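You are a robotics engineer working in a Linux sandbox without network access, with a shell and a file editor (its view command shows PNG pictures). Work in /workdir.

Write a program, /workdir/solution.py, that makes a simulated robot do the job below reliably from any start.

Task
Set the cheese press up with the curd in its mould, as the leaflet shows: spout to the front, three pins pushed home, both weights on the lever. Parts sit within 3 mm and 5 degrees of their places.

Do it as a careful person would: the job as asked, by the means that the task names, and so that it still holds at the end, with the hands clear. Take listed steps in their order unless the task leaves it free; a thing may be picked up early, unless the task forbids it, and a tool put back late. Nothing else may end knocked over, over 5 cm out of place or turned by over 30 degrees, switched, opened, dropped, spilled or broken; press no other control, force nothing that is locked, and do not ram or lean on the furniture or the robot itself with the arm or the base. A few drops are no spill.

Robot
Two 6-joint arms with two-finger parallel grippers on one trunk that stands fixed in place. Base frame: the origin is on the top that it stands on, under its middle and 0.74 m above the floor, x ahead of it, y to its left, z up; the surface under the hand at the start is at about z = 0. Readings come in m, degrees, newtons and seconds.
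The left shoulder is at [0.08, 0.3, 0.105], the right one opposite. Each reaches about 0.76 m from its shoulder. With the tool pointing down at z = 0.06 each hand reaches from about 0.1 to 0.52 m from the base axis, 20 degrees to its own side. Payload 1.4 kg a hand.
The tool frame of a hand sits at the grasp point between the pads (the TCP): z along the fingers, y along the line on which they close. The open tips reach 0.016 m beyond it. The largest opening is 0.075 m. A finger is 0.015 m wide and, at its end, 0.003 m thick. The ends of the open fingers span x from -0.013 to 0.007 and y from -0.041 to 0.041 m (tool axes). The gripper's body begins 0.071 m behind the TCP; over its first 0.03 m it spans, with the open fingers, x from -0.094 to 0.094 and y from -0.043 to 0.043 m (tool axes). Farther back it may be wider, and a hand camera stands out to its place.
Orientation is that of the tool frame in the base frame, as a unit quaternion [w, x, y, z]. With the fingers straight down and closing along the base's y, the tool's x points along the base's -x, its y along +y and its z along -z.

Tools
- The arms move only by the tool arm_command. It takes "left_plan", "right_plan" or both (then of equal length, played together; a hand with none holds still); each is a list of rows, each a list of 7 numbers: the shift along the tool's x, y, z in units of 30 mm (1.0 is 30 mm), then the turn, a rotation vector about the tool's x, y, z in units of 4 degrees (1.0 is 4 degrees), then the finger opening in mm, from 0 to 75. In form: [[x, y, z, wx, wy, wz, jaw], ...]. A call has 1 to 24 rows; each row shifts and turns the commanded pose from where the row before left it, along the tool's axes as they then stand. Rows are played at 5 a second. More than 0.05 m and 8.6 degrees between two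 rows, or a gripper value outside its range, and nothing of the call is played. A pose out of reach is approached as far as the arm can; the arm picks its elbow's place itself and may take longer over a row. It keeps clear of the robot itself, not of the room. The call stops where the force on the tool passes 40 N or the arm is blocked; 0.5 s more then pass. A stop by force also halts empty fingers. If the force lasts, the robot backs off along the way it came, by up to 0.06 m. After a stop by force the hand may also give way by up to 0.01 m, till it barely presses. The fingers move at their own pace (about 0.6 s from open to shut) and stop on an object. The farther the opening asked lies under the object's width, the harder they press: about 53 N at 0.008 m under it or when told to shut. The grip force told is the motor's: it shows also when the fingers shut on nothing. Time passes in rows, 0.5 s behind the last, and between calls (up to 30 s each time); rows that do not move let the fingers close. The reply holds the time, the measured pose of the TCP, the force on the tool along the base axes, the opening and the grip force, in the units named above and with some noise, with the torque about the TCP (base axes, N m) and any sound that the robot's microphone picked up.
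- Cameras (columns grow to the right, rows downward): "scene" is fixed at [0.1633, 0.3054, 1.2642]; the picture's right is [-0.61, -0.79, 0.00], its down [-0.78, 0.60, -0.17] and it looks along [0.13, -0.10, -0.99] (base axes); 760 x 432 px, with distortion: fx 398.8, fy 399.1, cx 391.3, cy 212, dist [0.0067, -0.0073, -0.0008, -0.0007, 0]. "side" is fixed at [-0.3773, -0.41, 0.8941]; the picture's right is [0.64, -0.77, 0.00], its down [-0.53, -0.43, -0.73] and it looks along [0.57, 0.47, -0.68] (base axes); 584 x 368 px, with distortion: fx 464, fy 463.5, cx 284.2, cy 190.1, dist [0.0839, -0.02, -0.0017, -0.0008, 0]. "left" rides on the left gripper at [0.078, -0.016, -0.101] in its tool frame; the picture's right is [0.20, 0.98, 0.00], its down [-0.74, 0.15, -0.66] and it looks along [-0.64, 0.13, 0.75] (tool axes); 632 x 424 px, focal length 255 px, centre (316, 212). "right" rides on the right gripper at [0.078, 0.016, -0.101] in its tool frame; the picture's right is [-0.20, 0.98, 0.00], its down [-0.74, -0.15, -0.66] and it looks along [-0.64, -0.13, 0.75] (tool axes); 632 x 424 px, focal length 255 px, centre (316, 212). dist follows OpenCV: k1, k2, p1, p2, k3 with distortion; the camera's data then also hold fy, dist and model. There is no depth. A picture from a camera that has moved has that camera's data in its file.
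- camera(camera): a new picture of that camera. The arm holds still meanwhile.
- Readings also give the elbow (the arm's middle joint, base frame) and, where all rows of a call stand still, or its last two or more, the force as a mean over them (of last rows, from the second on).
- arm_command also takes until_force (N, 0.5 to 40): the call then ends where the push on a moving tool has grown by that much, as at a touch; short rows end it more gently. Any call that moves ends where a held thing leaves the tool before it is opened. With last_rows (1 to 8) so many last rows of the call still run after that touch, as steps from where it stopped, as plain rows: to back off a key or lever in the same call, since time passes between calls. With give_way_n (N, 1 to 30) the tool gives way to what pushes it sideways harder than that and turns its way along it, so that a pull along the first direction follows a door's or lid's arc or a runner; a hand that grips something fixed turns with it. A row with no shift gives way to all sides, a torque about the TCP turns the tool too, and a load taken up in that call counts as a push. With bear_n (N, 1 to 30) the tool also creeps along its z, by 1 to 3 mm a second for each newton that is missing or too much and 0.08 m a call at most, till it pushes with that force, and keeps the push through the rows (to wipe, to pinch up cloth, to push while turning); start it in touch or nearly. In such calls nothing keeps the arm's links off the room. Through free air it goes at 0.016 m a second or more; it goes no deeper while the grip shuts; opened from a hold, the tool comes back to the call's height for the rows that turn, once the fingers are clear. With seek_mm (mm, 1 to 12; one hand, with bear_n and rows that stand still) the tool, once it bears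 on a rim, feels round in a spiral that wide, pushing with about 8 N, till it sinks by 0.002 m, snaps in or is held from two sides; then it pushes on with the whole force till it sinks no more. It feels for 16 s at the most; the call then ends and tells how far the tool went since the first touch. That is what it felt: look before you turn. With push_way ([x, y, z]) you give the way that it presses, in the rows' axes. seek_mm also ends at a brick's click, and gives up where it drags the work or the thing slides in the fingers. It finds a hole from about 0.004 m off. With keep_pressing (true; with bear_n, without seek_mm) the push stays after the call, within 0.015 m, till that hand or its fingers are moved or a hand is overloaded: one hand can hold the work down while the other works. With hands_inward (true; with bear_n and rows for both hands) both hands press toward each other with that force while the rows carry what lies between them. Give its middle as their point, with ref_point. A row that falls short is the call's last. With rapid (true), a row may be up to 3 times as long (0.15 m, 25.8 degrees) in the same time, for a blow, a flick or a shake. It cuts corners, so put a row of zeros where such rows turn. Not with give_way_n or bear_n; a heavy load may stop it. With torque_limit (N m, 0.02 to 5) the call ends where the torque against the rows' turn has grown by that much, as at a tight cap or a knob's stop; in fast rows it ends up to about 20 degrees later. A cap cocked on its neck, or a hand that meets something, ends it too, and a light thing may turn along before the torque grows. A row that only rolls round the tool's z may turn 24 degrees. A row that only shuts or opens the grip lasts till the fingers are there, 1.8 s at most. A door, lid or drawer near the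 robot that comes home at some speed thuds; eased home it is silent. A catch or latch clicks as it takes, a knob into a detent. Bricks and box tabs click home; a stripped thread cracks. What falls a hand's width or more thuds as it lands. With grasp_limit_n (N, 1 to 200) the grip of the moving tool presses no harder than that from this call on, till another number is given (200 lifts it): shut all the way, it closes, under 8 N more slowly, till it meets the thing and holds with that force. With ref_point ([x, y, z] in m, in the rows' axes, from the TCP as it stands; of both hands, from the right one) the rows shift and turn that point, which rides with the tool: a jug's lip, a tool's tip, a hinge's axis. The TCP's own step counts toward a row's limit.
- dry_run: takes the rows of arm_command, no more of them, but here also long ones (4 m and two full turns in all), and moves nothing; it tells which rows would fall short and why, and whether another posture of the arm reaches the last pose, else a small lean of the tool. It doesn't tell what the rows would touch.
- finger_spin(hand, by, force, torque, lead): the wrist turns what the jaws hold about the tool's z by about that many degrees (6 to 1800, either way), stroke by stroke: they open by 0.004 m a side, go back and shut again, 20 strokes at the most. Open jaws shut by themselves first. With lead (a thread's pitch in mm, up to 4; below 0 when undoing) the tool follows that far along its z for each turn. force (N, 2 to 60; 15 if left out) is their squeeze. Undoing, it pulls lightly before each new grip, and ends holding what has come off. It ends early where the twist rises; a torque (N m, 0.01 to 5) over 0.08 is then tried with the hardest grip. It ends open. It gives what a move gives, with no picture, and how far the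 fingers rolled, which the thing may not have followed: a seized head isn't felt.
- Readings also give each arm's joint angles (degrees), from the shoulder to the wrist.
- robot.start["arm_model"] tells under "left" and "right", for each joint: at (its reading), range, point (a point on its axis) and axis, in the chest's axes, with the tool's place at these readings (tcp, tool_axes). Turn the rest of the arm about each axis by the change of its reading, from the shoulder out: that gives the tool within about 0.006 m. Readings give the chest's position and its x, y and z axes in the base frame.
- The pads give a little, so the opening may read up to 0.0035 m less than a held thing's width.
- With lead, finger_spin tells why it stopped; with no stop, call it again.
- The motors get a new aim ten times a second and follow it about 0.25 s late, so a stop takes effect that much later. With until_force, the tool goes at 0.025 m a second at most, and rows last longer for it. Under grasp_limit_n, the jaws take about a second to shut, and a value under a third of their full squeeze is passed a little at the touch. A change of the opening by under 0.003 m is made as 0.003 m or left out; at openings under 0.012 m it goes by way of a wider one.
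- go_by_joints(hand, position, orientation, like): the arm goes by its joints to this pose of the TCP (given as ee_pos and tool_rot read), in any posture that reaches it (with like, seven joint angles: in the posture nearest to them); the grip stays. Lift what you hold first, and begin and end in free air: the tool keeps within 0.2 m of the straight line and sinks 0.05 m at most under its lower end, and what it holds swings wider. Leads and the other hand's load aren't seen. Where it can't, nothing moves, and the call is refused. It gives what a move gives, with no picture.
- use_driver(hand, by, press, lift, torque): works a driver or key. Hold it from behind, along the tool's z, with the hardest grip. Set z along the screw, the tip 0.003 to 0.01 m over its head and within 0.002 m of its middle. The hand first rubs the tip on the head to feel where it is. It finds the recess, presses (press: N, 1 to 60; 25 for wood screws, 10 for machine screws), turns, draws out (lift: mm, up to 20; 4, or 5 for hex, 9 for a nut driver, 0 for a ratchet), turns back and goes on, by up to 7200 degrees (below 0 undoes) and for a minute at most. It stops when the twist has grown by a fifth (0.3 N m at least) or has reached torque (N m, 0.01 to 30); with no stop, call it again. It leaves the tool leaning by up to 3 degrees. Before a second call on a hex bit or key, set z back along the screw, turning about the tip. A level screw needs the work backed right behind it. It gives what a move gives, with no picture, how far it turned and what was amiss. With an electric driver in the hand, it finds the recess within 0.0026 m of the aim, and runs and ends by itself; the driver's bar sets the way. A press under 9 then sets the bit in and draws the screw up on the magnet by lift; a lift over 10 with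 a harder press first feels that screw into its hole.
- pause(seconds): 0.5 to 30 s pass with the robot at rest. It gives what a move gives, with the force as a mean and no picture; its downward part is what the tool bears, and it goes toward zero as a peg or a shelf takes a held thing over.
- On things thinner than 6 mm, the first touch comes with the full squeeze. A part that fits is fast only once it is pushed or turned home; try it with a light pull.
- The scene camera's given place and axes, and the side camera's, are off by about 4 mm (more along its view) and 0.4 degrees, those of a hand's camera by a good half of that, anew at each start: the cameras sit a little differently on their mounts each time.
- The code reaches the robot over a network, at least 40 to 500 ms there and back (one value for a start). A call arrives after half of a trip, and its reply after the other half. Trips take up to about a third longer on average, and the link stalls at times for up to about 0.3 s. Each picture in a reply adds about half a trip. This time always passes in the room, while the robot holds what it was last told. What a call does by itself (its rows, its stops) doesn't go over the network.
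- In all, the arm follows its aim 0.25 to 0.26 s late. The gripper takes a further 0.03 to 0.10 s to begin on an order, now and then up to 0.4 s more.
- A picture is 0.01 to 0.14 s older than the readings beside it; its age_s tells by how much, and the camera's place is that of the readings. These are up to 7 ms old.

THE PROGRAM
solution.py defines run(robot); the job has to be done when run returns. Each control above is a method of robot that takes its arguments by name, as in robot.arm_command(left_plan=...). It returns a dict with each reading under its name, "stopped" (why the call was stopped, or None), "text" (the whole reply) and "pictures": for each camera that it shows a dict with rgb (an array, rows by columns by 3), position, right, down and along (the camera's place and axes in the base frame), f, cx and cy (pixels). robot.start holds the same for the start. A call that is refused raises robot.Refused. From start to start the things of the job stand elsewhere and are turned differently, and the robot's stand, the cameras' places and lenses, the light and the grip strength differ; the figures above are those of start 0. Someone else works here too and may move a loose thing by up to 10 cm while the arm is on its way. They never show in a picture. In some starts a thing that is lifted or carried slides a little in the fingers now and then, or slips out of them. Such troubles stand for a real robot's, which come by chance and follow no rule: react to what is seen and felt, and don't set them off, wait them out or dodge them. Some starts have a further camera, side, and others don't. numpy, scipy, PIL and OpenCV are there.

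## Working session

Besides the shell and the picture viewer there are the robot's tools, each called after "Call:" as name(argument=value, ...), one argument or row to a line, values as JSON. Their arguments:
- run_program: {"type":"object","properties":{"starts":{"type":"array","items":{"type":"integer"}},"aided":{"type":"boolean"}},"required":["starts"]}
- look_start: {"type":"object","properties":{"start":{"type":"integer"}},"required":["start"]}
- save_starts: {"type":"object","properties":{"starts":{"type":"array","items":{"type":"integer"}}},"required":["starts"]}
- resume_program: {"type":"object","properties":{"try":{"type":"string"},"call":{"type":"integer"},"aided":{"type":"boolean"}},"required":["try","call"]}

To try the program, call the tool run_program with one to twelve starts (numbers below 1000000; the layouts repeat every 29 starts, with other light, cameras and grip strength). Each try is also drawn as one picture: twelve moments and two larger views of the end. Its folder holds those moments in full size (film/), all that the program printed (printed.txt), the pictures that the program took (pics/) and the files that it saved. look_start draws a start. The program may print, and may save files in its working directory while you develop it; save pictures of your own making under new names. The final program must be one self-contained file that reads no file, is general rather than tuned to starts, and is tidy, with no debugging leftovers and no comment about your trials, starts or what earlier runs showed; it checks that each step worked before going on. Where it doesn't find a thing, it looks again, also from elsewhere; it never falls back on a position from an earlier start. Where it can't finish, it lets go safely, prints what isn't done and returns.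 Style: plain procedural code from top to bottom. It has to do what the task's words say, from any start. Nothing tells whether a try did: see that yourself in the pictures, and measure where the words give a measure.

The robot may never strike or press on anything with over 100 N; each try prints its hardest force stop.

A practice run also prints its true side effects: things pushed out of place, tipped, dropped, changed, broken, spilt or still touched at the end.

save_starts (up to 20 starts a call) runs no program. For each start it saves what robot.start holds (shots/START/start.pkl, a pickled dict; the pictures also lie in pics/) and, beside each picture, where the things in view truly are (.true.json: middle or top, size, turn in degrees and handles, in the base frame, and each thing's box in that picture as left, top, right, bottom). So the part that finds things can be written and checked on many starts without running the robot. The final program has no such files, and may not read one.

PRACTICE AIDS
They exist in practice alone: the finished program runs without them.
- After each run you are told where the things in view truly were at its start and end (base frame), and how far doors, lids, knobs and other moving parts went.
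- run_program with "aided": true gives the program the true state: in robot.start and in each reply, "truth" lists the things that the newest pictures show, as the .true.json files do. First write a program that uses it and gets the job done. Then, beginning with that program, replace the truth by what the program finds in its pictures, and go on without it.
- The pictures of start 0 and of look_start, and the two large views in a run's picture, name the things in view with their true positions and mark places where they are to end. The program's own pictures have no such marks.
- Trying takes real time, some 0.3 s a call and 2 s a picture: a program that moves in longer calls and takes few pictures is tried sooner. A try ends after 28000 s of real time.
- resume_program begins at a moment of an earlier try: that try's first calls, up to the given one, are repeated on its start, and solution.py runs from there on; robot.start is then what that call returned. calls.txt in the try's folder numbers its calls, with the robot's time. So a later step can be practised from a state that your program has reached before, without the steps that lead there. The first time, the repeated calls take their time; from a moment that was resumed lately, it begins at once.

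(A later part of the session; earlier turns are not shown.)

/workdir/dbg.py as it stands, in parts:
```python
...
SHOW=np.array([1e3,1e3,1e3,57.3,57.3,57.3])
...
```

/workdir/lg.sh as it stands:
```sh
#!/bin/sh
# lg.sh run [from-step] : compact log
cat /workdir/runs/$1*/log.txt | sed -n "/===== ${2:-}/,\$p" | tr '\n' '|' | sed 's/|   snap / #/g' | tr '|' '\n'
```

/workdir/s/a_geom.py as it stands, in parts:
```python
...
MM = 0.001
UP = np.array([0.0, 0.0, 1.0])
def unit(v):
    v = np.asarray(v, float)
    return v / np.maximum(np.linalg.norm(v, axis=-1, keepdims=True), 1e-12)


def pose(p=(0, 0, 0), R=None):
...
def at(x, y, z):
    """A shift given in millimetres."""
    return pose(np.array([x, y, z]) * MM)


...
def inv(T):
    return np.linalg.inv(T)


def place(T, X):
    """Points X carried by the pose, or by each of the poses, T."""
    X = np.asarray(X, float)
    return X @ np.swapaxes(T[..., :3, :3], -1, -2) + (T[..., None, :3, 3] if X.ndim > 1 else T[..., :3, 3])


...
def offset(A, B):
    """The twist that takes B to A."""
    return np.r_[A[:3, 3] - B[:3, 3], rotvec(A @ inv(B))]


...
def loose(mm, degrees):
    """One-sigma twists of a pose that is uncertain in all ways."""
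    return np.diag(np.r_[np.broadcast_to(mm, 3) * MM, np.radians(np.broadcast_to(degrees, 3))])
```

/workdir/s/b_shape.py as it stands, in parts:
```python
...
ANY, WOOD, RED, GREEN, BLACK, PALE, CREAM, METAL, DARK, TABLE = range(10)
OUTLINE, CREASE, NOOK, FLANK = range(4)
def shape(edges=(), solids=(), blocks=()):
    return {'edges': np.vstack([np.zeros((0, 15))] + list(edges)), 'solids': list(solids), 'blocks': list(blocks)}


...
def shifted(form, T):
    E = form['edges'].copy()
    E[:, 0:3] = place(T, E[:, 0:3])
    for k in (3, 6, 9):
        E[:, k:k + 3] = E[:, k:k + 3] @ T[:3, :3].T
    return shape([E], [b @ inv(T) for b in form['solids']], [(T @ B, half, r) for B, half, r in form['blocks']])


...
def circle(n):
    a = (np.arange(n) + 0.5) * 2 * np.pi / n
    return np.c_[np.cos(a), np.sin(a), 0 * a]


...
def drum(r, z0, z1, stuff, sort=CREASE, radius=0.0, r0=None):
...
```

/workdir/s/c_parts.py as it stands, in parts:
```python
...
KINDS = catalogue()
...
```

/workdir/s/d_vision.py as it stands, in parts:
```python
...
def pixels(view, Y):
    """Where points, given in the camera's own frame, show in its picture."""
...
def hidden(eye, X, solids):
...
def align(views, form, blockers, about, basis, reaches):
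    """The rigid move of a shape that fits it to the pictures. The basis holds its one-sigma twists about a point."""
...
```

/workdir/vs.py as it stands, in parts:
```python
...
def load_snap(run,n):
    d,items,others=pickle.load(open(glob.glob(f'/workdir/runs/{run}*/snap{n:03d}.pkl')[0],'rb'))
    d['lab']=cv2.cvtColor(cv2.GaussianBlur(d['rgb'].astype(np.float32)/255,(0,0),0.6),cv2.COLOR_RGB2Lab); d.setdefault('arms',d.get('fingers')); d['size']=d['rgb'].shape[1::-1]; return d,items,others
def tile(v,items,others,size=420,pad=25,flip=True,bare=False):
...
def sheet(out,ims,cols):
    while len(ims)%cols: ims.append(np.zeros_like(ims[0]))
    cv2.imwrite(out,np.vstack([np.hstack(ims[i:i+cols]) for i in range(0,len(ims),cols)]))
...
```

```bash
cd /workdir; export OMP_NUM_THREADS=1; python3 vs.py v/a.png 020_start8 300 5 65 69b 73b 75b 76b 64 68b 72b 74b 77b && echo ok; ./lg.sh 020_start0 curd | grep -v '^sight\|^travel' | cut -c1-150 | head -24
```

```text
ok
===== curd
grip curd left 1.00 False 20.00 [-2.7 -2.7 53.3]
found 1.00 119 [-1.2 -2.1 -0.8 0.0 0.0 0.0] E[6.7 3.1 -2.4] #36
near 0.90 217 [0.1 0.1 0.1 0.1 0.0 0.0] E[6.8 3.2 -2.3]
shut 50.80 4.10 [0.3 -0.2 -0.4 -0.1 0.0 0.2]
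in hand 0.85 99 50.80 [-1.9 0.8 1.5 -0.7 -1.1 0.1] E[9.4 4.7 -2.8] #37
onto 0.79 120 [0.7 0.3 0.2 -0.0 0.0 0.0] E[7.5 3.1 0.0] #38
in hand 0.84 98 50.80 [0.3 -0.1 -0.2 -0.0 -0.0 -0.0] E[10.9 0.8 -2.3] #39
view from right 65 4.49
onto 0.76 223 [-0.4 0.2 0.6 -0.0 0.1 0.0] E[7.2 3.3 0.6] #40 #41
in hand 0.61 105 50.80 [-0.1 -0.0 -0.1 -0.0 0.2 0.0] E[11.1 1.4 -3.6] #42 #43
onto 0.79 226 [-0.0 -0.2 0.1 -0.0 0.0 0.0] E[7.2 3.1 0.8] #44 #45
in hand 0.65 111 50.80 [-0.2 0.0 0.2 0.0 0.0 -0.1] E[11.6 0.9 -3.0] #46 #47
line up 79.20 0.61 [-0.4 -0.0 0.0 -0.2 0.3 0.2]
feed 71 72.48 2.15 [0.7 -1.7 -0.0 -0.5 -0.1 -0.2] [-1.3 0.4 -1.0] None
feed 69.52 71.78 2.04 [1.2 -1.2 -0.0 -0.5 -0.1 -0.0] [0.5 -0.2 -0.4] None
onto 0.75 217 [-1.4 0.3 0.2 -0.0 -0.1 -0.0] E[6.7 2.5 0.0] #48 #49
in hand 0.76 100 50.80 [0.5 0.0 0.3 -0.0 2.7 -0.1] E[12.7 0.5 -4.2] #50 #51
entered 70.82
feed 64 64.90 0.68 [0.4 -0.6 0.0 0.1 0.1 0.1] [2.6 -0.6 0.8] None
feed 63 64.60 1.94 [0.8 -1.8 -0.0 0.1 -0.2 0.0] [2.2 -1.3 0.8] None
onto 0.36 109 [-1.3 0.4 0.1 0.0 -0.0 0.0] E[10.4 0.9 -2.8] #52 #53
in hand 0.75 109 50.80 [-2.5 -0.1 -0.4 -0.2 14.0 -0.0] E[11.1 0.7 -3.1] #54 #55
release 66.74 8.23
```

View /workdir/v/a.png

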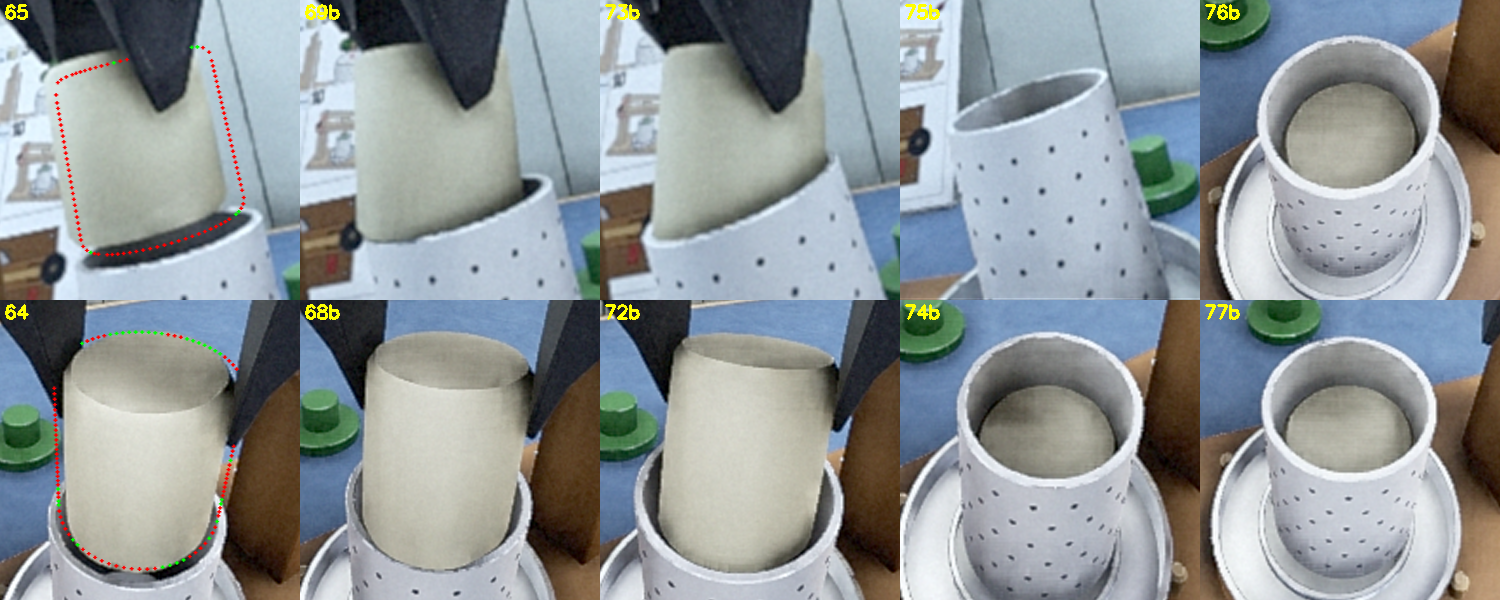

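```bash
cd /workdir; cat s/d_vision.py; grep -n "def squashed" -A12 s/b_shape.py; cat dev.py
```

```text
# ---------------------------------------------------------------- fitting shapes to pictures

def make_view(picture):
    U, _, V = np.linalg.svd(np.array([picture['right'], picture['down'], picture['along']], float).T)
    smooth = cv2.GaussianBlur(picture['rgb'].astype(np.float32) / 255, (0, 0), 0.6)
    return {'T': pose(picture['position'], U @ V), 'f': np.array([picture['f'], picture.get('fy', picture['f'])]),
            'c': np.array([picture['cx'], picture['cy']]) - 0.5, 'dist': np.array(picture.get('dist', np.zeros(5))),
            'lab': cv2.cvtColor(smooth, cv2.COLOR_RGB2Lab), 'size': smooth.shape[1::-1], 'arms': []}


def pixels(view, Y):
    """Where points, given in the camera's own frame, show in its picture."""
    z = np.maximum(Y[..., 2], 1e-3)
    x, y = Y[..., 0] / z, Y[..., 1] / z
    if view['dist'].any():
        k1, k2, p1, p2, k3 = view['dist']
        r = np.minimum(x * x + y * y, 2.0)
        d = 1 + r * (k1 + r * (k2 + r * k3))
        x, y = x * d + 2 * p1 * x * y + p2 * (r + 2 * x * x), y * d + p1 * (r + 2 * y * y) + 2 * p2 * x * y
    return np.stack([x, y], -1) * view['f'] + view['c']


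def hidden(eye, X, solids):
    out, D = np.zeros(len(X), bool), X - eye
    for planes in solids:
        b = D @ planes[:, :3].T
        b[np.abs(b) < 1e-9] = 1e-9
        t = -(planes[:, :3] @ eye + planes[:, 3] + 0.6 * MM) / b
        out |= np.where(b < 0, t, 0).max(1).clip(0) < np.where(b > 0, t, 1).min(1).clip(None, 1)
    return out


def contour(E, eye):
    """The edge points as the eye sees them, their outward normals, and which are outline and which a crease."""
    along, ray = E[:, 3:6], E[:, 0:3] - eye
    across = ray - along * np.sum(ray * along, -1, keepdims=True)
    distance = np.linalg.norm(across, axis=-1, keepdims=True)
    u, mean = across / distance, E[:, 6:9] + E[:, 9:12]
    out = np.cross(along, u)
    out *= np.where(np.sum(out * mean, -1, keepdims=True) < 0, -1, 1)
    k = np.minimum(E[:, 12:13] / distance, 0.9)
    out = out * np.sqrt(1 - k * k) - u * k
    face1, face2 = np.sum(E[:, 6:9] * u, -1), np.sum(E[:, 9:12] * u, -1)
    outline = (E[:, 13] == FLANK) | ((E[:, 13] != NOOK) & (face1 * face2 < 0))
    crease = np.isin(E[:, 13], (CREASE, NOOK)) & (face1 < -0.15) & (face2 < -0.15)
    return E[:, 0:3] + E[:, 12:13] * np.where(crease[..., None], unit(mean), out), out, outline, crease


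def soft(x):
    return np.clip(0.5 + x, 0, 1)


def likeness(lab, stuff):
    """How well colours suit materials, from 0 to 1. Hues are taken relative to lightness, so that shade changes little."""
    L = lab[..., 0]
    red, yellow = lab[..., 1] / (L + 16), lab[..., 2] / (L + 16)
    return np.select([stuff == WOOD, stuff == RED, stuff == GREEN, stuff == BLACK, (stuff == PALE) | (stuff == CREAM)],
                     [(soft((yellow - 0.06) / 0.07) + soft((yellow + 0.14) / 0.1)) / 2 * soft((1.3 * np.abs(yellow) + 0.1 - red) / 0.12),
                      soft((red - 0.16) / 0.12) * soft((red - 0.9 * yellow - 0.03) / 0.12),
                      soft((-red - 0.15) / 0.1), soft((32 - L) / 10) * soft((lab[..., 2] + 14) / 6) * soft((8 - lab[..., 2]) / 6),
                      soft((L - 30) / 15) * soft((yellow + 0.27) / 0.08)], 1.0)


def visible_edges(view, camera, form, blockers, nearest=0.02):
    """The shape's edge points that a camera can see: their places, pixels, normals in the picture, and how fast they move along those."""
    E, eye, back = form['edges'], camera[:3, 3], inv(camera)
    X, out, outline, crease = contour(E, eye)
    Y = place(back, X)
    uv = pixels(view, Y)
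    seen = np.flatnonzero((outline | crease) & (Y[:, 2] > nearest) & (uv > 4).all(1) & (uv < np.subtract(view['size'], 5)).all(1))
    lift = outline * (0.4 * MM + 0.42 * E[:, 12] * (E[:, 13] != FLANK))
    seen = seen[~hidden(eye, X[seen] + out[seen] * lift[seen, None], form['solids'])]
    seen = seen[np.unique(uv[seen] // 2 @ (1, 1000), return_index=True)[1]]
    seen = seen[~hidden(eye, X[seen], blockers)]
    slopes = np.stack([pixels(view, Y[seen] + 1e-5 * back[:3, k]) - uv[seen] for k in range(3)], -1) / 1e-5
    normal = unit(np.einsum('nij,nj->ni', slopes, E[seen, 3:6]))[:, ::-1] * (-1, 1)
    normal *= np.where(np.einsum('ni,nij,nj->n', normal, slopes, out[seen]) < 0, -1, 1)[:, None]
    stride = np.maximum(0.1 / Y[seen, 2:], 1)
    return {'X': X[seen], 'uv': uv[seen], 'normal': normal * stride, 'slope': np.einsum('ni,nij->nj', normal / stride, slopes),
            'stuff': E[seen, 14:15], 'outline': outline[seen, None]}


def probe(view, camera, form, blockers, reach):
    """Colour profiles across each visible edge point of the shape, reach steps to either side.
    A step is a pixel, or more where the edge is very near the camera."""
    e = visible_edges(view, camera, form, blockers, 0.015 + 0.001 * reach)
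    if len(e['X']) < 3:
        return None
    d, normal = np.arange(-2 * reach - 5, 2 * reach + 6) * 0.5, e['normal'][:, None]
    grids = [(e['uv'][:, None] + d[:, None] * normal + s * normal[..., ::-1] * (1, -1)).astype(np.float32) for s in (-1, 0, 1)]
    profile = sum(cv2.remap(view['lab'], g, None, cv2.INTER_CUBIC, borderMode=cv2.BORDER_REPLICATE) for g in grids) / 3
    step = np.linalg.norm((profile[:, 7:-3] - profile[:, 3:-7]) * (0.7, 1, 1), axis=2)
    like = np.maximum(likeness(profile[:, 1:-9], e['stuff']), likeness(profile[:, 9:-1], e['stuff']) * ~e['outline'])
    return dict(e, step=step, like=like, d=d[5:-5])


def nearest_edges(found, expected, width):
    """For each profile, the place and the strength of the best edge near the expected place."""
    g = found['step']
    mid = g[:, 1:-1]
    where = found['d'][1:-1] + 0.25 * (g[:, :-2] - g[:, 2:]) / np.minimum(g[:, :-2] - 2 * mid + g[:, 2:], -1e-6)
    power = mid / (mid + 10) * found['like'][:, 1:-1] * ((mid >= g[:, :-2]) & (mid > g[:, 2:]) & (mid > 3))
    best = np.arange(len(g)), np.argmax(power / (1 + ((where - expected[:, None]) / width) ** 2), 1)
    return where[best], power[best]


def rough_step(found, J):
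    """The step that brings most edge points onto edges, by a random search that narrows down."""
    rng = np.random.default_rng(0)
    pick = rng.permutation(len(J))[:260]
    J, g, like = J[pick], found['step'][pick], found['like'][pick]
    n, k = g.shape[1], J.shape[1]
    power = np.zeros(g.shape, np.float32)
    power[:, 1:-1] = (np.maximum(g - 2, 0) / (g + 8) * like)[:, 1:-1] * ((g[:, 1:-1] >= g[:, :-2]) & (g[:, 1:-1] > g[:, 2:]))
    root = np.linalg.cholesky(inv(J.T @ J / len(J) + np.eye(k)))
    width = max(1.5, np.sqrt(np.mean(np.sum(J * J, 1))) / 4)
    tried = np.vstack([np.zeros(k), rng.normal(size=(1500, k))])
    while True:
        S = power.copy()
        for s in range(1, min(int(3 * width), n - 1) + 1):
            fade = np.float32(np.exp(-0.28 * (s / width) ** 2))
            S[:, s:] = np.maximum(S[:, s:], power[:, :-s] * fade)
            S[:, :-s] = np.maximum(S[:, :-s], power[:, s:] * fade)
        S[:, 0] = S[:, -1] = 0
        cells = np.clip(np.rint(2 * tried @ J.T).astype(int) + n // 2, 0, n - 1) + np.arange(len(J)) * n
        best = tried[np.argsort(0.004 * np.sum(tried ** 2, 1) - S.ravel()[cells].mean(1))[:30]]
        if width <= 1:
            return best[0]
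        tried = np.vstack([best, best[rng.integers(0, 30, 600)] + rng.normal(size=(600, k)) @ root.T * width * 0.45])
        width *= 0.75


def align(views, form, blockers, about, basis, reaches):
    """The rigid move of a shape that fits it to the pictures. The basis holds its one-sigma twists about a point."""
    k = basis.shape[1]
    z = np.zeros(k)
    for reach in reaches:
        move = nudged(np.eye(4), basis @ z, about)
        back = inv(move)
        probes = [probe(view, back @ view['T'], form, [planes @ move for planes in blockers + view['arms']], reach) for view in views]
        probes = [p for p in probes if p]
        if not probes:
            return {'move': np.eye(4), 'share': 0.0, 'count': 0, 'visible': 0, 'info': np.eye(k)}
        found = dict({key: np.concatenate([p[key] for p in probes]) for key in ('X', 'slope', 'step', 'like')}, d=probes[0]['d'])
        J = np.c_[found['slope'] @ back[:3, :3], np.cross(found['X'] - about, found['slope']) @ back[:3, :3]] @ basis
        step = rough_step(found, J) if reach > 6 else np.zeros(k)
        for width in (2.0, 1.2, 0.8, 0.8) if reach > 3 else (1.0, 0.7, 0.6, 0.6):
            where, power = nearest_edges(found, J @ step, 1.5 * width)
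            miss = where - J @ step
            weight = 2 * power / (1 + (miss / width) ** 2) ** 2
            info = (J.T * weight) @ J + np.eye(k)
            step = step + np.linalg.solve(info, J.T @ (weight * miss) - z - step)
        z = z + step
    good = (np.abs(miss) < 1) & (power > 0.15)
    return {'move': nudged(np.eye(4), basis @ z, about), 'share': good.mean(), 'count': good.sum(), 'visible': len(good), 'info': info}


def finger_shape(gap):
    """The two fingers at this opening (mm) and the gripper's body, in the tool frame."""
    tip = [(6.1, 0, 14.3), (6.1, 2.55, 14.3), (-5.8, 0, 14.8), (-5.8, 2.55, 14.8)]
    knee = [(7, 0, -13), (7, 6.65, -13), (-26.6, 0, -13), (-26.6, 3, -13)]
    root = [(7, 2.4, -45.8), (7, 20.3, -45.8), (-56.8, 2.4, -45.8), (-56.8, 12, -45.8)]
    foot = [(7, 3, -68), (7, 25, -68), (7, 25, -54), (-90, 3, -68), (-90, 18, -68)]
    parts = [shape(solids=[solid(slab(-94, 6, -45, 45, -66) + slab(-94, 6, -45, 45, -200))])]
    for s in (1, -1):
        for k, corners in enumerate((tip + knee, knee + root, root + foot)):
            part = hull((np.array(corners) + (0, gap / 2, 0)) * (1, s, 1), BLACK)
            upright = np.abs(part['edges'][:, 5]) > 0.5
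            parts.append(dict(part, edges=part['edges'][(k < 2) & (upright | (part['edges'][:, 2] > 0.01))]))
    return join(*parts)


25:def squashed(form, axis, ratio):
26-    """An upright round shape that is squeezed along an axis and bulges across it."""
27-    across = np.cross(UP, axis)
28-    S = np.eye(3) + (ratio - 1) * (np.outer(axis, axis) - 0.65 * np.outer(across, across))
29-    E = form['edges'].copy()
30-    E[:, 0:3] = E[:, 0:3] @ S
31-    E[:, 12] *= np.where(E[:, 13] == FLANK, ratio, 1)
32-    return shape([E], [b @ pose(R=inv(S)) for b in form['solids']], form['blocks'])
33-
34-
35-def edge_points(P, along, face1, face2, radius, sort, stuff):
36-    """Rows of point, direction, the two faces' normals, rounding, sort of edge and material."""
37-    E = np.zeros((len(P), 15))
MODE='dev'
import glob,pickle,json,time,sys,os
for f in sorted(glob.glob('/workdir/s/*.py')): exec(compile(open(f).read(),f,'exec'))
np.set_printoptions(precision=3,suppress=True,linewidth=170)
def load_truth(s):
    d={}
    for c in('scene','side','left','right'):
        p=f'/workdir/shots/{s}/pics/000_{c}.true.json'
        if os.path.exists(p):
            tr=json.load(open(p)); tr=tr if isinstance(tr,list) else tr['things']
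            for t in tr: d[(t['name'],tuple(t['centre']))]=t
    return list(d.values())
def true_things(tr):
    out=[]
    for t in tr:
        n=t['name']; k=n if n in KINDS else n.split()[-1]
        if k not in KINDS: continue
        c=np.array(t['centre']);c[2]=t['foot_top_z'][0]; a=t['yaw']
        T=pose(t['centre'])@rz(a+90) if k=='pin' else pose(c)@rz(a+90)@at(13,0,0) if k=='tray' else pose(c)@rz(a+90)
        out.append({'kind':k,'T':T,'state':'loose'})
    return out
YP={s:y for y,ss in {.2206:(10,12,20,22,23),.1706:(7,27),.1206:(0,5,6,9,13,15,18,26),.0706:(4,17,19),.0206:(3,8,16,25),-.0794:(11,14,21,28),-.1794:(1,24),-.2794:(2,)}.items() for s in ss}
def draw(view,forms,rgb,s=2,im=None,col=(0,255,0),blockers=()):
    if im is None: im=cv2.resize((255*(rgb[...,::-1]/255.)**0.7).astype(np.uint8),None,fx=s,fy=s,interpolation=cv2.INTER_CUBIC)
    for f in forms:
        pr=probe(view,view['T'],f,list(blockers)+view['arms'],2)
        if pr is None: continue
        for p in pr['uv']: cv2.circle(im,tuple(((p+0.5)*s*16-8).astype(int)),int(16*max(1,s/3)),col,-1,cv2.LINE_AA,4)
    return im
def rpose(r,h):
    w,x,y,z=r[h+'_tool_rot']; return pose(r[h+'_ee_pos'],Rotation.from_quat([x,y,z,w]).as_matrix())
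def start_of(s): return pickle.load(open(f'/workdir/shots/{s}/start.pkl','rb'))
exec(open('/workdir/dbg.py').read())
```

```bash
cd /workdir; cat s/h_find.py | sed -n 60,166p
```

```text
        return 0.0, T
    return outline_score(view, form, T, blockers + view['arms'])[0] * (0.4 + 0.6 * fit['share']), T


def drawn_poses(job, thing, view, rng):
    """Random poses of a thing that put some part of it on a pixel of its colour."""
    K, eye, fixed = KINDS[thing['kind']], view['T'][:3, 3], thing['state'] == 'fixed'
    inner = rng.choice(place(K['rest'], K['balls'][:, :3]), 400000)
    X = np.c_[rng.uniform((0.02, -0.85), (0.75, 0.85), (len(inner), 2)), inner[:, 2]]
    keep = np.flatnonzero(colour_at(view, np.bincount(K['shape']['edges'][:, 14].astype(int)).argmax(), X) > 0.4)[:30000]
    keep = keep[~hidden(eye, X[keep], view['arms'] + solids(job, thing))]
    keep = rng.choice(keep, 4000 if len(K['turns']) > 4 else 14000) if len(keep) else keep
    return pose(X[keep] * (1, 1, 0)) @ rz(rng.uniform(-1, 1, len(keep)) * (25 if fixed else 180)) @ pose(-inner[keep] * (1, 1, 0)) @ K['rest']


def search(job, thing, view):
    """Where on the table the picture shows a thing, or None. The best of many drawn poses are bred for some rounds."""
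    form, rng = KINDS[thing['kind']]['shape'], np.random.default_rng(0)
    T = drawn_poses(job, thing, view, rng)
    if not len(T):
        return None
    often = sum(outline_score(view, form, drawn, [])[1] * 1.0 for drawn in T[:12]) ** 2
    E = rng.choice(form['edges'], 80, p=often / often.sum())
    for blur in (3, 2.2, 1.6, 1.2, 0.9, 0.7):
        rated = [outline_merits(view, E, T[i:i + 2000], blur) for i in range(0, len(T), 2000)]
        T = T[np.argsort(np.concatenate([-np.sum(outline * merit, 1) / (outline.sum(1) + 3) for outline, merit, _ in rated]))]
        best = T[np.sort(np.unique(T[:, :2, 3] // 0.03 @ (1, 100), return_index=True)[1])[:24]]
        T = np.repeat(best, 50, 0)
        centre, n = pose(T[:, :3, 3]), len(T)
        turn = rng.normal(size=n) * blur * rng.choice((0.7, 2, 8), n)
        T = np.vstack([best, pose(rng.normal(size=(n, 3)) * (3, 3, 0) * blur * MM * rng.choice((0.5, 1, 3), (n, 1))) @ centre @ rz(turn) @ inv(centre) @ T])
    score, T = max((lying(job, thing, view, T) for T in best[:7]), key=lambda found: found[0])
    score, T = best_turn(job, thing, view, score, T)
    log('search', thing['kind'], score, T[:3, 3] * 1e3)
    return T if score > {'press': 0.3, 'leaflet': 0.2, 'weight': 0.62}.get(thing['kind'], 0.5) else None


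def best_turn(job, thing, view, score, T):
    """The tray and the lever look much the same when they are turned round; this tries those turns."""
    turns = {'tray': np.arange(0, 360, 4.0), 'lever': np.array([0.0, 180])}.get(thing['kind'])
    if turns is None:
        return score, T
    tried = T @ rz(turns)
    if thing['kind'] == 'tray':
        outline, merit, _ = outline_merits(view, SPOUT['edges'], tried)
        return lying(job, thing, view, tried[np.argmax(np.sum(outline * merit, 1))])
    return max((lying(job, thing, view, T) for T in tried), key=lambda found: found[0])


def fixed_view(job, picture):
    return dict(make_view(picture), arms=[planes for arm in job['arms'].values() for planes in arm_solids(arm)])


def missing(job):
    return [thing for thing in job['things'] if thing['T'] is None and thing['state'] != 'held']


def survey(job):
    """Checks with the fixed cameras that the loose things are where they were, and looks for those that are not."""
    for name in job['cameras']:
        view = fixed_view(job, job['robot'].camera(camera=name)['pictures'][name])
        for thing in job['things'] * (name == 'scene'):
            if thing['T'] is not None and thing['state'] == 'loose' and thing['T'][2, 3] < 0.015:
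                balls = place(thing['T'], KINDS[thing['kind']]['balls'][:, :3])
                if not hidden(view['T'][:3, 3], balls, view['arms'] + solids(job, thing)).any() and lying(job, thing, view, thing['T'])[0] < 0.3:
                    log('gone', thing['kind'])
                    thing['T'] = None
        for thing in missing(job):
            thing['T'] = search(job, thing, view)
        if all(thing['kind'].endswith('stand') for thing in missing(job)):
            break


def look_around(job, thing):
    """Looks for a thing with the hands' cameras, over one stretch of the table after another."""
    for x, y in ((0.15, 0), (0.45, 0), (0.2, 0.25), (0.2, -0.25), (0.5, 0.3), (0.5, -0.3), (0.25, 0.5), (0.25, -0.5)):
        spot = np.array([x, y + job['press']['T'][1, 3], 0])
        arm = job['arms']['left' if spot[1] > 0 else 'right']
        q = viewpoints(job, arm, spot[None], 0.3, 0.42)
        if len(q) and not arm['holds']:
            travel(job, arm, q[np.argmin((true_frames(arm, q)[6] @ mount(arm))[:, 2, 2])])
            thing['T'] = search(job, thing, hand_view(job, arm))
            park(job, arm)
            if thing['T'] is not None:
                return
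    raise Setback('the %s is nowhere to be seen' % thing['kind'])


def relocate(job, thing, view):
    """Measures a thing that is about to be taken, and its neighbours, from near by."""
    basis = loose((7, 7, 2), (0.3, 0.3, 4)) if thing['T'][2, 3] < 0.015 else loose(2, 2)
    tried = [thing['T'] @ rz(turn) for turn in (0, 180)[:1 + (thing['kind'] == 'lever')]]
    fit, T = max((measure(job, thing, [view], basis, (24, 10, 4, 3), T=T) for T in tried), key=lambda found: found[0]['share'])
    log('found', fit['share'], fit['count'], offset(T, thing['T']) * SHOW, verr(thing, T))
    snap(job, view, [(thing, T)])
    if fit['share'] < 0.6 or fit['count'] < 25:
        job['ghosts'].append((thing['kind'], thing['T']))
        thing['T'] = None
        raise Setback('the %s is not where it was seen' % thing['kind'])
    thing['T'] = T
    for near in job['things']:
        if near is not thing and near['state'] == 'loose' and near['T'] is not None and apart(near['T'], T)[0] < 0.2:
            fit, P = measure(job, near, [view], loose((5, 5, 1), (0.2, 0.2, 3)), (16, 7, 4, 3))
            if fit['share'] > 0.7 and fit['count'] > 40:
                near['T'] = P
```

```bash
cd /workdir; export OMP_NUM_THREADS=1; cat > t9.py <<'E'
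exec(open('vs.py').read().split("if __name__")[0])
import itertools
def sq(form,ay,sy,sx,sz):
    ax=np.cross(UP,ay); S=np.eye(3)+(sy-1)*np.outer(ay,ay)+(sx-1)*np.outer(ax,ax)+(sz-1)*np.outer(UP,UP)
    E=form['edges'].copy(); 
    # exact outline for an ellipse: many thin flanks
    E[:,0:3]=E[:,0:3]@S
    return E,S
def ell(ay,a,b,h,r=3.8):
    # elliptical drum as points with normals
    f=drum(28.9,0,h,CREAM,OUTLINE,r); E=f['edges']; E=E[E[:,13]!=FLANK].copy()
    ax=np.cross(UP,ay); S=np.eye(3)+(b/28.9-1)*np.outer(ay,ay)+(a/28.9-1)*np.outer(ax,ax)
    E[:,:3]=E[:,:3]@S; E[:,3:6]=unit(E[:,3:6]@S)
    P=[]
    for t in np.radians(np.arange(0,360,5)):
        p=(a*np.cos(t)*ax+b*np.sin(t)*ay)*MM
        n=[unit(np.cos(t+d)/a*ax+np.sin(t+d)/b*ay) for d in (-0.0436,0.0436)]
        for z in np.arange(4,h-3,3): P.append(np.r_[p+UP*z*MM,UP,n[0],n[1],0,OUTLINE,CREAM])
    return shape([E,np.array(P)],[x@pose(R=inv(S)) for x in f['solids']],f['blocks'])
for run,ns in (('020_start8',(64,65)),('020_start0',(46,47)),('020_start8',(60,61))):
    L=[load_snap(run,n) for n in ns]; views=[l[0] for l in L]; T=L[0][1][0][1]; bl=[p for k,P in L[0][2] for p in shifted(KINDS[k]['shape'],P)['solids']]
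    # closing axis: from camera right
    ay=T[:3,:3].T@(views[0]['T'][:3,:3]@np.array([0.98,0.15,0.13])); ay[2]=0; ay=unit(ay)
    res=[]
    for a,b,h in itertools.product((28.9,30,31,32.5),(25,26.5,28),(58,61)):
        f=align(views,shifted(ell(ay,a,b,h),T),bl,place(T,(0,0,.045)),loose(4,3),(16,7,4,3))
        res.append((f['share'],f['count'],a,b,h,offset(f['move']@T,T)*SHOW))
    for r in sorted(res,key=lambda r:-r[0])[:4]: print(run,*[np.round(x,2) for x in r])
E
python3 t9.py
```

```text
020_start8 0.7 130 28.9 25 58 [-4.23  2.81  3.06  0.5   1.3   2.7 ]
020_start8 0.66 101 32.5 28 61 [ 6.5  -5.26 -7.37 -1.41 -2.57  0.04]
020_start8 0.64 121 30 25 58 [-5.86  3.66  3.24  0.95  1.79  1.09]
020_start8 0.63 113 28.9 28 58 [-2.07  4.93  3.28  1.55  1.33  0.71]
020_start0 0.68 132 28.9 25 58 [-3.65  1.24  2.67 -0.17 -0.24 -0.03]
020_start0 0.66 122 28.9 26.5 58 [-3.78  3.44  2.72  0.85  0.31 -0.52]
020_start0 0.66 118 28.9 28 58 [-3.27  4.62  2.44  0.53  0.6  -0.3 ]
020_start0 0.62 122 31 25 58 [-3.13  0.72  2.1   0.17  1.26 -3.4 ]
020_start8 0.7 132 28.9 25 58 [-4.52  2.95  2.97  0.54  1.44  1.99]
020_start8 0.65 112 32.5 28 61 [ 5.95 -4.65 -7.13  0.14 -0.94 -0.19]
020_start8 0.63 112 28.9 28 58 [-2.01  4.86  3.11  1.53  1.38  0.77]
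020_start8 0.62 113 28.9 26.5 58 [-2.86  4.08  3.19  1.49  0.86  1.52]
```

```bash
cd /workdir; export OMP_NUM_THREADS=1; cat > t10.py <<'E'
exec(open('t9.py').read().split("for run,ns")[0])
ims=[]
for run,ns,d in (('020_start8',(64,65),(-4.2,2.5,3.8)),('020_start0',(46,47),(-4.2,2.3,3.6))):
    L=[load_snap(run,n) for n in ns]; T=at(*d)@L[0][1][0][1]
    for l in L: ims.append(tile(l[0],[('curd',T)],l[2],380))
sheet('v/a.png',ims,4)
E
python3 t10.py
```

```text
(no output)
```

View /workdir/v/a.png

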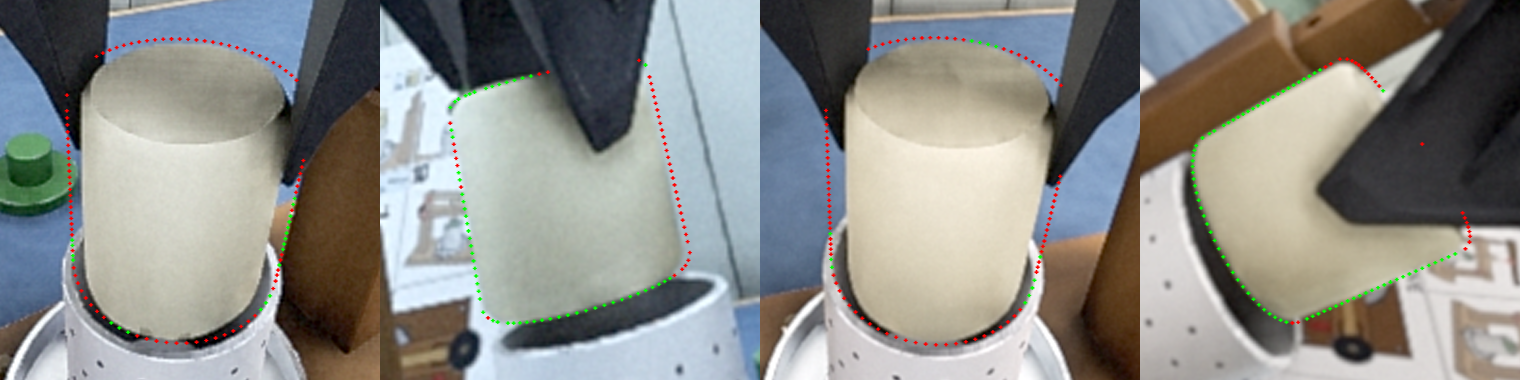

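```bash
cd /workdir; cat s/b_shape.py | sed -n 1,114p; sed -n 1,60p s/h_find.py | grep -n "def lying" -A10
```

```text
# ---------------------------------------------------------------- shapes (sizes in millimetres)
# A shape holds edge points for the cameras, convex solids that hide what is behind them,
# and blocks (upright boxes with rounded corners) that the arms keep clear of.

ANY, WOOD, RED, GREEN, BLACK, PALE, CREAM, METAL, DARK, TABLE = range(10)
OUTLINE, CREASE, NOOK, FLANK = range(4)


def shape(edges=(), solids=(), blocks=()):
    return {'edges': np.vstack([np.zeros((0, 15))] + list(edges)), 'solids': list(solids), 'blocks': list(blocks)}


def join(*shapes):
    return shape([s['edges'] for s in shapes], [b for s in shapes for b in s['solids']], [b for s in shapes for b in s['blocks']])


def shifted(form, T):
    E = form['edges'].copy()
    E[:, 0:3] = place(T, E[:, 0:3])
    for k in (3, 6, 9):
        E[:, k:k + 3] = E[:, k:k + 3] @ T[:3, :3].T
    return shape([E], [b @ inv(T) for b in form['solids']], [(T @ B, half, r) for B, half, r in form['blocks']])


def squashed(form, axis, ratio):
    """An upright round shape that is squeezed along an axis and bulges across it."""
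    across = np.cross(UP, axis)
    S = np.eye(3) + (ratio - 1) * (np.outer(axis, axis) - 0.65 * np.outer(across, across))
    E = form['edges'].copy()
    E[:, 0:3] = E[:, 0:3] @ S
    E[:, 12] *= np.where(E[:, 13] == FLANK, ratio, 1)
    return shape([E], [b @ pose(R=inv(S)) for b in form['solids']], form['blocks'])


def edge_points(P, along, face1, face2, radius, sort, stuff):
    """Rows of point, direction, the two faces' normals, rounding, sort of edge and material."""
    E = np.zeros((len(P), 15))
    E[:, 0:3], E[:, 3:6], E[:, 6:9], E[:, 9:12] = P * MM, along, face1, face2
    E[:, 12], E[:, 13], E[:, 14] = radius * MM, sort, stuff
    if sort != FLANK:
        E[:, 0:3] -= radius * MM * (E[:, 6:9] + E[:, 9:12]) / (1 + np.sum(E[:, 6:9] * E[:, 9:12], 1))[:, None]
    return E


def spaced(length, step, least=2):
    n = int(np.clip(round(length / step), least, 40))
    return (np.arange(n) + 1.0) / (n + 1)


def line(a, b, face1, face2, stuff, sort=CREASE, radius=0.0):
    a, b = np.array(a, float), np.array(b, float)
    return shape([edge_points(a + spaced(np.linalg.norm(b - a), 2)[:, None] * (b - a), unit(b - a), face1, face2, radius, sort, stuff)])


def solid(corners):
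    return np.unique(ConvexHull(np.array(corners) * MM).equations.round(7), axis=0)


def block(x0, x1, y0, y1, z0, z1, radius=0.0):
    low, high = np.array([x0, y0, z0]), np.array([x1, y1, z1])
    return shape(blocks=[(at(*(low + high) / 2), np.abs(high - low) / 2 * MM, radius * MM)])


def hull(corners, stuff, sort=OUTLINE, radius=0.0):
    corners = np.array(corners, float)
    H = ConvexHull(corners)
    lines = []
    for i, (triangle, neighbours) in enumerate(zip(H.simplices, H.neighbors)):
        for k, j in enumerate(neighbours):
            if j > i and H.equations[i, :3] @ H.equations[j, :3] < 0.99999:
                lines.append(line(*corners[np.delete(triangle, k)], H.equations[i, :3], H.equations[j, :3], stuff, sort, radius))
    return join(*lines, shape(solids=[solid(corners)]))


def slab(x0, x1, y0, y1, z):
    return [(x, y, z) for x in (x0, x1) for y in (y0, y1)]


def box(x0, x1, y0, y1, z0, z1, stuff, sort=OUTLINE, radius=0.0):
    return join(hull(slab(x0, x1, y0, y1, z0) + slab(x0, x1, y0, y1, z1), stuff, sort, radius), block(x0, x1, y0, y1, z0, z1))


def circle(n):
    a = (np.arange(n) + 0.5) * 2 * np.pi / n
    return np.c_[np.cos(a), np.sin(a), 0 * a]


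def rim(r, z, up, out, stuff, sort=CREASE, radius=0.0, flare=0.0):
    """A round edge between a level face (looking up or down) and a wall (looking out or in)."""
    e = circle(int(np.clip(3 * r, 16, 72)))
    return shape([edge_points(e * r + z * UP, np.cross(UP, e), up * UP, unit(out * e - flare * UP), radius, sort, stuff)])


def drum(r, z0, z1, stuff, sort=CREASE, radius=0.0, r0=None):
    r0 = r if r0 is None else r0
    s, flare = spaced(z1 - z0 - 2 * radius, 2), (r - r0) / (z1 - z0)
    axis = np.outer(z0 + radius + s * (z1 - z0 - 2 * radius), UP)
    flanks = [edge_points(axis, way * UP, 0, 0, r0 + s * (r - r0), FLANK, stuff) for way in (1, -1)]
    body = solid(np.vstack([circle(16) * r0 + z0 * UP, circle(16) * r + z1 * UP]))
    return join(rim(r, z1, 1, 1, stuff, sort, radius, flare), rim(r0, z0, -1, 1, stuff, OUTLINE, radius, flare),
                shape(flanks, [body]), block(-r, r, -r, r, z0, z1, r))


def tube(inner, outer, z0, z1, stuff, sort=CREASE, radius=0.0):
    half = 0.2 * outer + 0.6
    stave = solid(slab(inner, outer - 0.3, -half, half, z0) + slab(inner, outer - 0.3, -half, half, z1))
    wall = dict(drum(outer, z0, z1, stuff, sort, radius), solids=[stave @ rz(turn) for turn in np.arange(16) * 22.5])
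    return join(wall, rim(inner, z1, 1, -1, stuff, CREASE, radius))


def cross_hole(half_width, y, z, r):
    return join(*[shifted(rim(r, half_width, 1, -1, WOOD), at(0, y, z) @ ry(turn)) for turn in (90, -90)])


52:def lying(job, thing, view, T):
53-    """Fits a thing that lies on the table near T to the picture; gives its score and pose."""
54-    form, blockers = KINDS[thing['kind']]['shape'], solids(job, thing)
55-    fit = align([view], shifted(form, T), blockers, T[:3, 3], loose((6, 6, 0.5), (0.05, 0.05, 4)), (7, 4, 3))
56-    T = fit['move'] @ T
57-    if any(rival is not thing and rival['T'] is not None and rival['state'] != 'held' and overlap(thing['kind'], T, rival) for rival in job['things']):
58-        return 0.0, T
59-    if any(sort == thing['kind'] and apart(T, ghost)[0] < 0.02 for sort, ghost in job['ghosts']):
60-        return 0.0, T
```

```bash
cd /workdir; export OMP_NUM_THREADS=1; ./lg.sh 020_start0 curd | grep 'seated' | head -3; cat > t10.py <<'E'
exec(open('vs.py').read().split("if __name__")[0])
ims=[]
for run,n in (('020_start8',74),('020_start8',76),('020_start0',56),('020_start0',58)):
    v,it,ot=load_snap(run,n); M=[T for k,T in ot if k=='mould'][0]; bl=[p for k,P in ot for p in shifted(KINDS[k]['shape'],P)['solids']]
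    f=align([v],shifted(KINDS['mould']['shape'],M),[p for k,P in ot if k!='mould' for p in shifted(KINDS[k]['shape'],P)['solids']],M[:3,3],loose(1.5,0.5),(7,4,3)); print('mould',f['share'],offset(f['move']@M,M)*SHOW)
    for r in (3.8,1.5):
      for d in (0,7,14):
        T=at(0,0,d)@M; f=align([v],shifted(drum(28.9,0,58,CREAM,OUTLINE,r),T),bl,place(T,(0,0,.058)),loose(2.5,2),(12,5,3)); print(run,n,r,d,round(f['share'],2),f['count'],offset(f['move']@T,M)*SHOW)
    ims.append(tile(v,[('curd',M)],ot,380,60))
sheet('v/a.png',ims,4)
E
python3 t10.py
```

```text
seated curd 0.54 44 7.75 2.07 E[-0.6 -1.1 -69.1] #56 #57
seated curd 0.67 68 65.29 0.27 E[1.2 4.2 0.3] #58
seated curd 0.57 90 65.69 2.14 E[1.3 2.7 2.1] #79 #80
mould 0.43386243386243384 [ 3.17 -0.85  1.11  0.26 -0.05  0.  ]
020_start8 74 3.8 0 0.4 6 [ 2.93 -1.28  1.99 -0.62 -0.3  -0.  ]
020_start8 74 3.8 7 0.66 19 [ 2.41  1.2   7.14 -0.34  0.06 -0.  ]
020_start8 74 3.8 14 0.54 37 [-1.11  5.32 12.03  0.99  1.19 -0.  ]
020_start8 74 1.5 0 0.47 8 [ 3.41 -0.95  2.03 -0.64 -0.22 -0.01]
020_start8 74 1.5 7 0.68 19 [ 1.76  1.78  6.55 -0.17  0.08 -0.  ]
020_start8 74 1.5 14 0.57 39 [ 0.75  4.43  9.81  0.43 -0.15  0.  ]
mould 0.538860103626943 [ 1.72 -0.55  1.35  0.13  0.82 -0.  ]
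020_start8 76 3.8 0 0.58 11 [ 2.94 -6.    2.79 -0.56 -0.56 -0.  ]
020_start8 76 3.8 7 0.64 18 [-0.14 -4.18  7.66 -0.25 -0.26 -0.  ]
020_start8 76 3.8 14 0.46 19 [-3.35 -2.17 12.04  0.22  0.22  0.  ]
020_start8 76 1.5 0 0.52 11 [ 2.76 -6.2   2.77 -0.2  -0.69 -0.  ]
020_start8 76 1.5 7 0.57 16 [-0.84 -4.14  7.32 -0.07 -0.2  -0.  ]
020_start8 76 1.5 14 0.56 40 [-4.58 -2.78 13.2   0.71  0.36  0.  ]
mould 0.6280193236714976 [-0.57 -0.06  0.9   0.01  1.05  0.  ]
020_start0 56 3.8 0 0.08 3 [-0.4  -1.29 -0.05 -0.11  0.03 -0.  ]
020_start0 56 3.8 7 0.1 4 [ 0.16  0.04  7.21  0.   -0.01  0.  ]
020_start0 56 3.8 14 0.23 9 [ 2.   -0.36 15.   -0.06 -0.14 -0.  ]
020_start0 56 1.5 0 0.11 4 [-0.41 -2.1   0.5  -0.23  0.04 -0.  ]
020_start0 56 1.5 7 0.24 6 [ 0.49  0.43  7.72  0.09 -0.06  0.  ]
020_start0 56 1.5 14 0.46 13 [ 2.17 -0.17 14.61  0.07 -0.21  0.  ]
mould 0.6544502617801047 [ 0.31 -0.2   0.35 -0.21 -0.27 -0.  ]
020_start0 58 3.8 0 0.05 2 [-0.33 -0.55  0.24 -0.05  0.03 -0.  ]
020_start0 58 3.8 7 0.12 5 [-0.37 -0.48  7.34 -0.06  0.04 -0.  ]
020_start0 58 3.8 14 0.29 14 [ 1.22 -1.3  14.94 -0.13 -0.14 -0.  ]
020_start0 58 1.5 0 0.25 6 [-0.93 -3.75  0.27 -0.22  0.03 -0.  ]
020_start0 58 1.5 7 0.2 9 [ 0.32 -0.49  7.52 -0.03 -0.02 -0.  ]
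020_start0 58 1.5 14 0.49 19 [ 1.69 -1.46 15.25 -0.18 -0.18 -0.  ]
```

```bash
cd /workdir; export OMP_NUM_THREADS=1; sed -n 1,50p s/h_find.py | grep -n "def colour_at" -A8; grep -n "def on_its_way" -B14 -A8 s/i_grips.py; cat > t10.py <<'E'
exec(open('vs.py').read().split("if __name__")[0])
def yel(view,X,bl):
    X=X[~hidden(view['T'][:3,3],X,bl+view['arms'])]; uv=pixels(view,place(inv(view['T']),X)).astype(int); uv=uv[(uv>=0).all(1)&(uv<view['size']).all(1)]
    if len(uv)<3: return np.nan,0
    lab=view['lab'][uv[:,1],uv[:,0]]; return round(float(np.median(lab[:,2]/(lab[:,0]+16))),3),len(uv)
for run,ns in (('020_start8',(50,51,52,53,74,75,76,77)),('020_start0',(33,34,35,56,57,58))):
  for n in ns:
    v,it,ot=load_snap(run,n); M=[T for k,T in ot+it if k=='mould'][0]; bl=shifted(KINDS['mould']['shape'],M)['solids']
    ring=lambda r,z: place(M,MM*(circle(48)*r+z*UP))
    print(run,n,it[0][0],'top',yel(v,np.vstack([ring(r,58) for r in (6,14,22)]),bl),'in',yel(v,ring(29,72),bl),'out',yel(v,ring(33.5,66),bl),'rim',yel(v,ring(31.2,78.7),bl))
E
python3 t10.py
```

```text
20:def colour_at(view, stuff, X):
21-    u, v = np.moveaxis(np.rint(pixels(view, place(inv(view['T']), X))).astype(int), -1, 0)
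22-    inside = (u >= 0) & (u < view['size'][0]) & (v >= 0) & (v < view['size'][1])
23-    return colour_maps(view)[stuff, v * inside, u * inside] * inside
24-
25-
26-def outline_merits(view, E, T, blur=1.0):
27-    """For a shape's edge points at the poses T: which are outline, how far the picture shows the material inside
28-    and the table outside of them, and points that lie behind the outside."""
38-def nearest_turn(job, step, P):
39-    turns = KINDS[step['kind']]['turns']
40-    return turns[np.argmax(np.einsum('ij,nij->n', P[:3, :3], (seat_of(job, step) @ turns)[:, :3, :3]))]
41-
42-
43-def off_way(job, step, P):
44-    """How far (mm) a part at P is before its seat, and how far its farthest point is off the way there."""
45-    K, seat = KINDS[step['kind']], along(job, step, 0) @ nearest_turn(job, step, P)
46-    way = unit(along(job, step, 1)[:3, 3] - seat[:3, 3])
47-    points = K['balls'][:, :3] * (UP if len(K['turns']) > 2 else 1)
48-    errors = (place(P, points) - place(seat, points)) / MM
49-    return (P[:3, 3] - seat[:3, 3]) @ way / MM, np.linalg.norm(errors - np.outer(errors @ way, way), axis=1).max()
50-
51-
52:def on_its_way(job, step, P):
53-    """Whether a part at P is already in its seat or in the way to it."""
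54-    depth, aside = off_way(job, step, P)
55-    return -8 < depth < step['entries'][0] + 3 and aside < 16
56-
57-
58-def hover(step):
59-    return step['entries'][0] + (14 if step['kind'] == 'lever' else 7)
60-
020_start8 50 mould top (-0.167, 20) in (-0.182, 26) out (-0.143, 22) rim (-0.16, 48)
020_start8 51 mould top (nan, 0) in (-0.054, 10) out (-0.107, 14) rim (-0.07, 22)
020_start8 52 mould top (-0.165, 100) in (-0.168, 28) out (-0.138, 24) rim (-0.138, 48)
020_start8 53 mould top (nan, 0) in (-0.096, 17) out (-0.068, 26) rim (-0.089, 41)
020_start8 74 curd top (0.116, 130) in (-0.009, 32) out (-0.082, 24) rim (-0.041, 48)
020_start8 75 curd top (nan, 0) in (-0.138, 20) out (-0.14, 25) rim (-0.134, 48)
020_start8 76 curd top (0.1, 138) in (-0.029, 35) out (-0.071, 23) rim (-0.039, 48)
020_start8 77 curd top (0.099, 131) in (-0.02, 32) out (-0.065, 24) rim (-0.035, 48)
020_start0 33 mould top (nan, 0) in (0.039, 10) out (0.011, 18) rim (0.01, 26)
020_start0 34 mould top (-0.001, 107) in (0.002, 28) out (-0.007, 24) rim (-0.024, 48)
020_start0 35 mould top (nan, 0) in (0.023, 16) out (0.017, 25) rim (0.027, 44)
020_start0 56 curd top (0.163, 128) in (0.155, 32) out (-0.004, 24) rim (0.003, 48)
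020_start0 57 curd top (0.155, 24) in (0.179, 25) out (0.013, 25) rim (0.128, 48)
020_start0 58 curd top (0.148, 137) in (0.141, 35) out (-0.009, 24) rim (0.023, 48)
```

```bash
cd /workdir; export OMP_NUM_THREADS=1; python3 - <<'E'
import json
tr=json.load(open('shots/0/pics/000_scene.true.json')); tr=tr if isinstance(tr,list) else tr['things']
for t in tr:
    if 'curd' in t['name'] or 'mould' in t['name']: print({k:t[k] for k in t if k!='box'})
E
cat > t10.py <<'E'
exec(open('vs.py').read().split("if __name__")[0])
import itertools
L=[load_snap('020_start0',n) for n in (56,57,58)]; views=[l[0] for l in L]; T=L[2][1][0][1]; bl=[p for k,P in L[0][2] for p in shifted(KINDS[k]['shape'],P)['solids']]
res=[]
for r,h,c in itertools.product((27.8,28.2,28.6,29),(58,),(1,2,3,4,5.5)):
    f=align(views,shifted(drum(r,0,h,CREAM,OUTLINE,c),T),bl,place(T,(0,0,.045)),loose(4,3),(16,7,4,3))
    res.append((f['share'],f['count'],r,h,c,offset(f['move']@T,T)*SHOW,f['move']@T))
res.sort(key=lambda r:-r[0])
for r in res[:5]: print(*[np.round(x,2) for x in r[:-1]])
ims=[tile(l[0],[('curd',res[0][-1])],l[2],380) for l in L]
for run,n in (('020_start8',54),('020_start0',36)):
    v,it,ot=load_snap(run,n); T=it[0][1]; res=[]
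    for r,h,c in itertools.product((28,28.5,29),(56,57,58,59),(2,3,4)):
        f=align([v],shifted(drum(r,0,h,CREAM,OUTLINE,c),T),[],place(T,(0,0,.03)),loose(6,0.3),(7,4,3))
        res.append((f['share'],f['count'],r,h,c,offset(f['move']@T,T)*SHOW))
    for r in sorted(res,key=lambda r:-r[0])[:3]: print(run,*[np.round(x,2) for x in r])
ims.append(tile(v,it,ot,380,bare=True))
sheet('v/a.png',ims,4)
E
python3 t10.py
```

```text
{'name': 'white cheese mould', 'centre': [0.248, 0.358, 0.039], 'size': [0.066, 0.066, 0.078], 'yaw': -102.0, 'tilt': 0, 'foot_top_z': [0.0, 0.078]}
{'name': 'fresh curd', 'centre': [0.37, 0.363, 0.035], 'size': [0.058, 0.058, 0.058], 'yaw': 172.0, 'tilt': 0, 'foot_top_z': [0.006, 0.064]}
{'name': 'curd stand', 'centre': [0.384, 0.343, 0.003], 'size': [0.08, 0.08, 0.006], 'yaw': -99.0, 'tilt': 0, 'foot_top_z': [0.0, 0.006]}
0.75 246 27.8 58 5.5 [-4.63  2.76  3.64  5.8  15.47  0.03]
0.72 235 28.2 58 5.5 [-3.35  1.95  2.3   5.23 14.87  0.04]
0.68 221 27.8 58 4 [-4.17  2.49  2.53  4.67 13.32  0.04]
0.66 198 27.8 58 3 [-3.97  2.45  1.96  4.55 12.89  0.03]
0.65 187 27.8 58 2 [-3.93  2.47  1.46  4.39 12.26  0.03]
020_start8 0.98 119 29 56 2 [ 0.69  0.05  0.29  0.14 -0.1   0.  ]
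020_start8 0.98 119 29 57 2 [ 1.17  0.06 -0.99  0.15 -0.15 -0.  ]
020_start8 0.98 118 28.5 56 3 [-1.57  0.22  3.16  0.12 -0.07  0.  ]
020_start0 1.0 117 28 56 4 [-3.43 -1.26  5.94 -0.05  0.04  0.  ]
020_start0 1.0 118 28 57 4 [-3.15 -1.1   4.82  0.02 -0.    0.  ]
020_start0 1.0 119 28 58 4 [-2.74 -0.89  3.61  0.09 -0.07 -0.  ]
```

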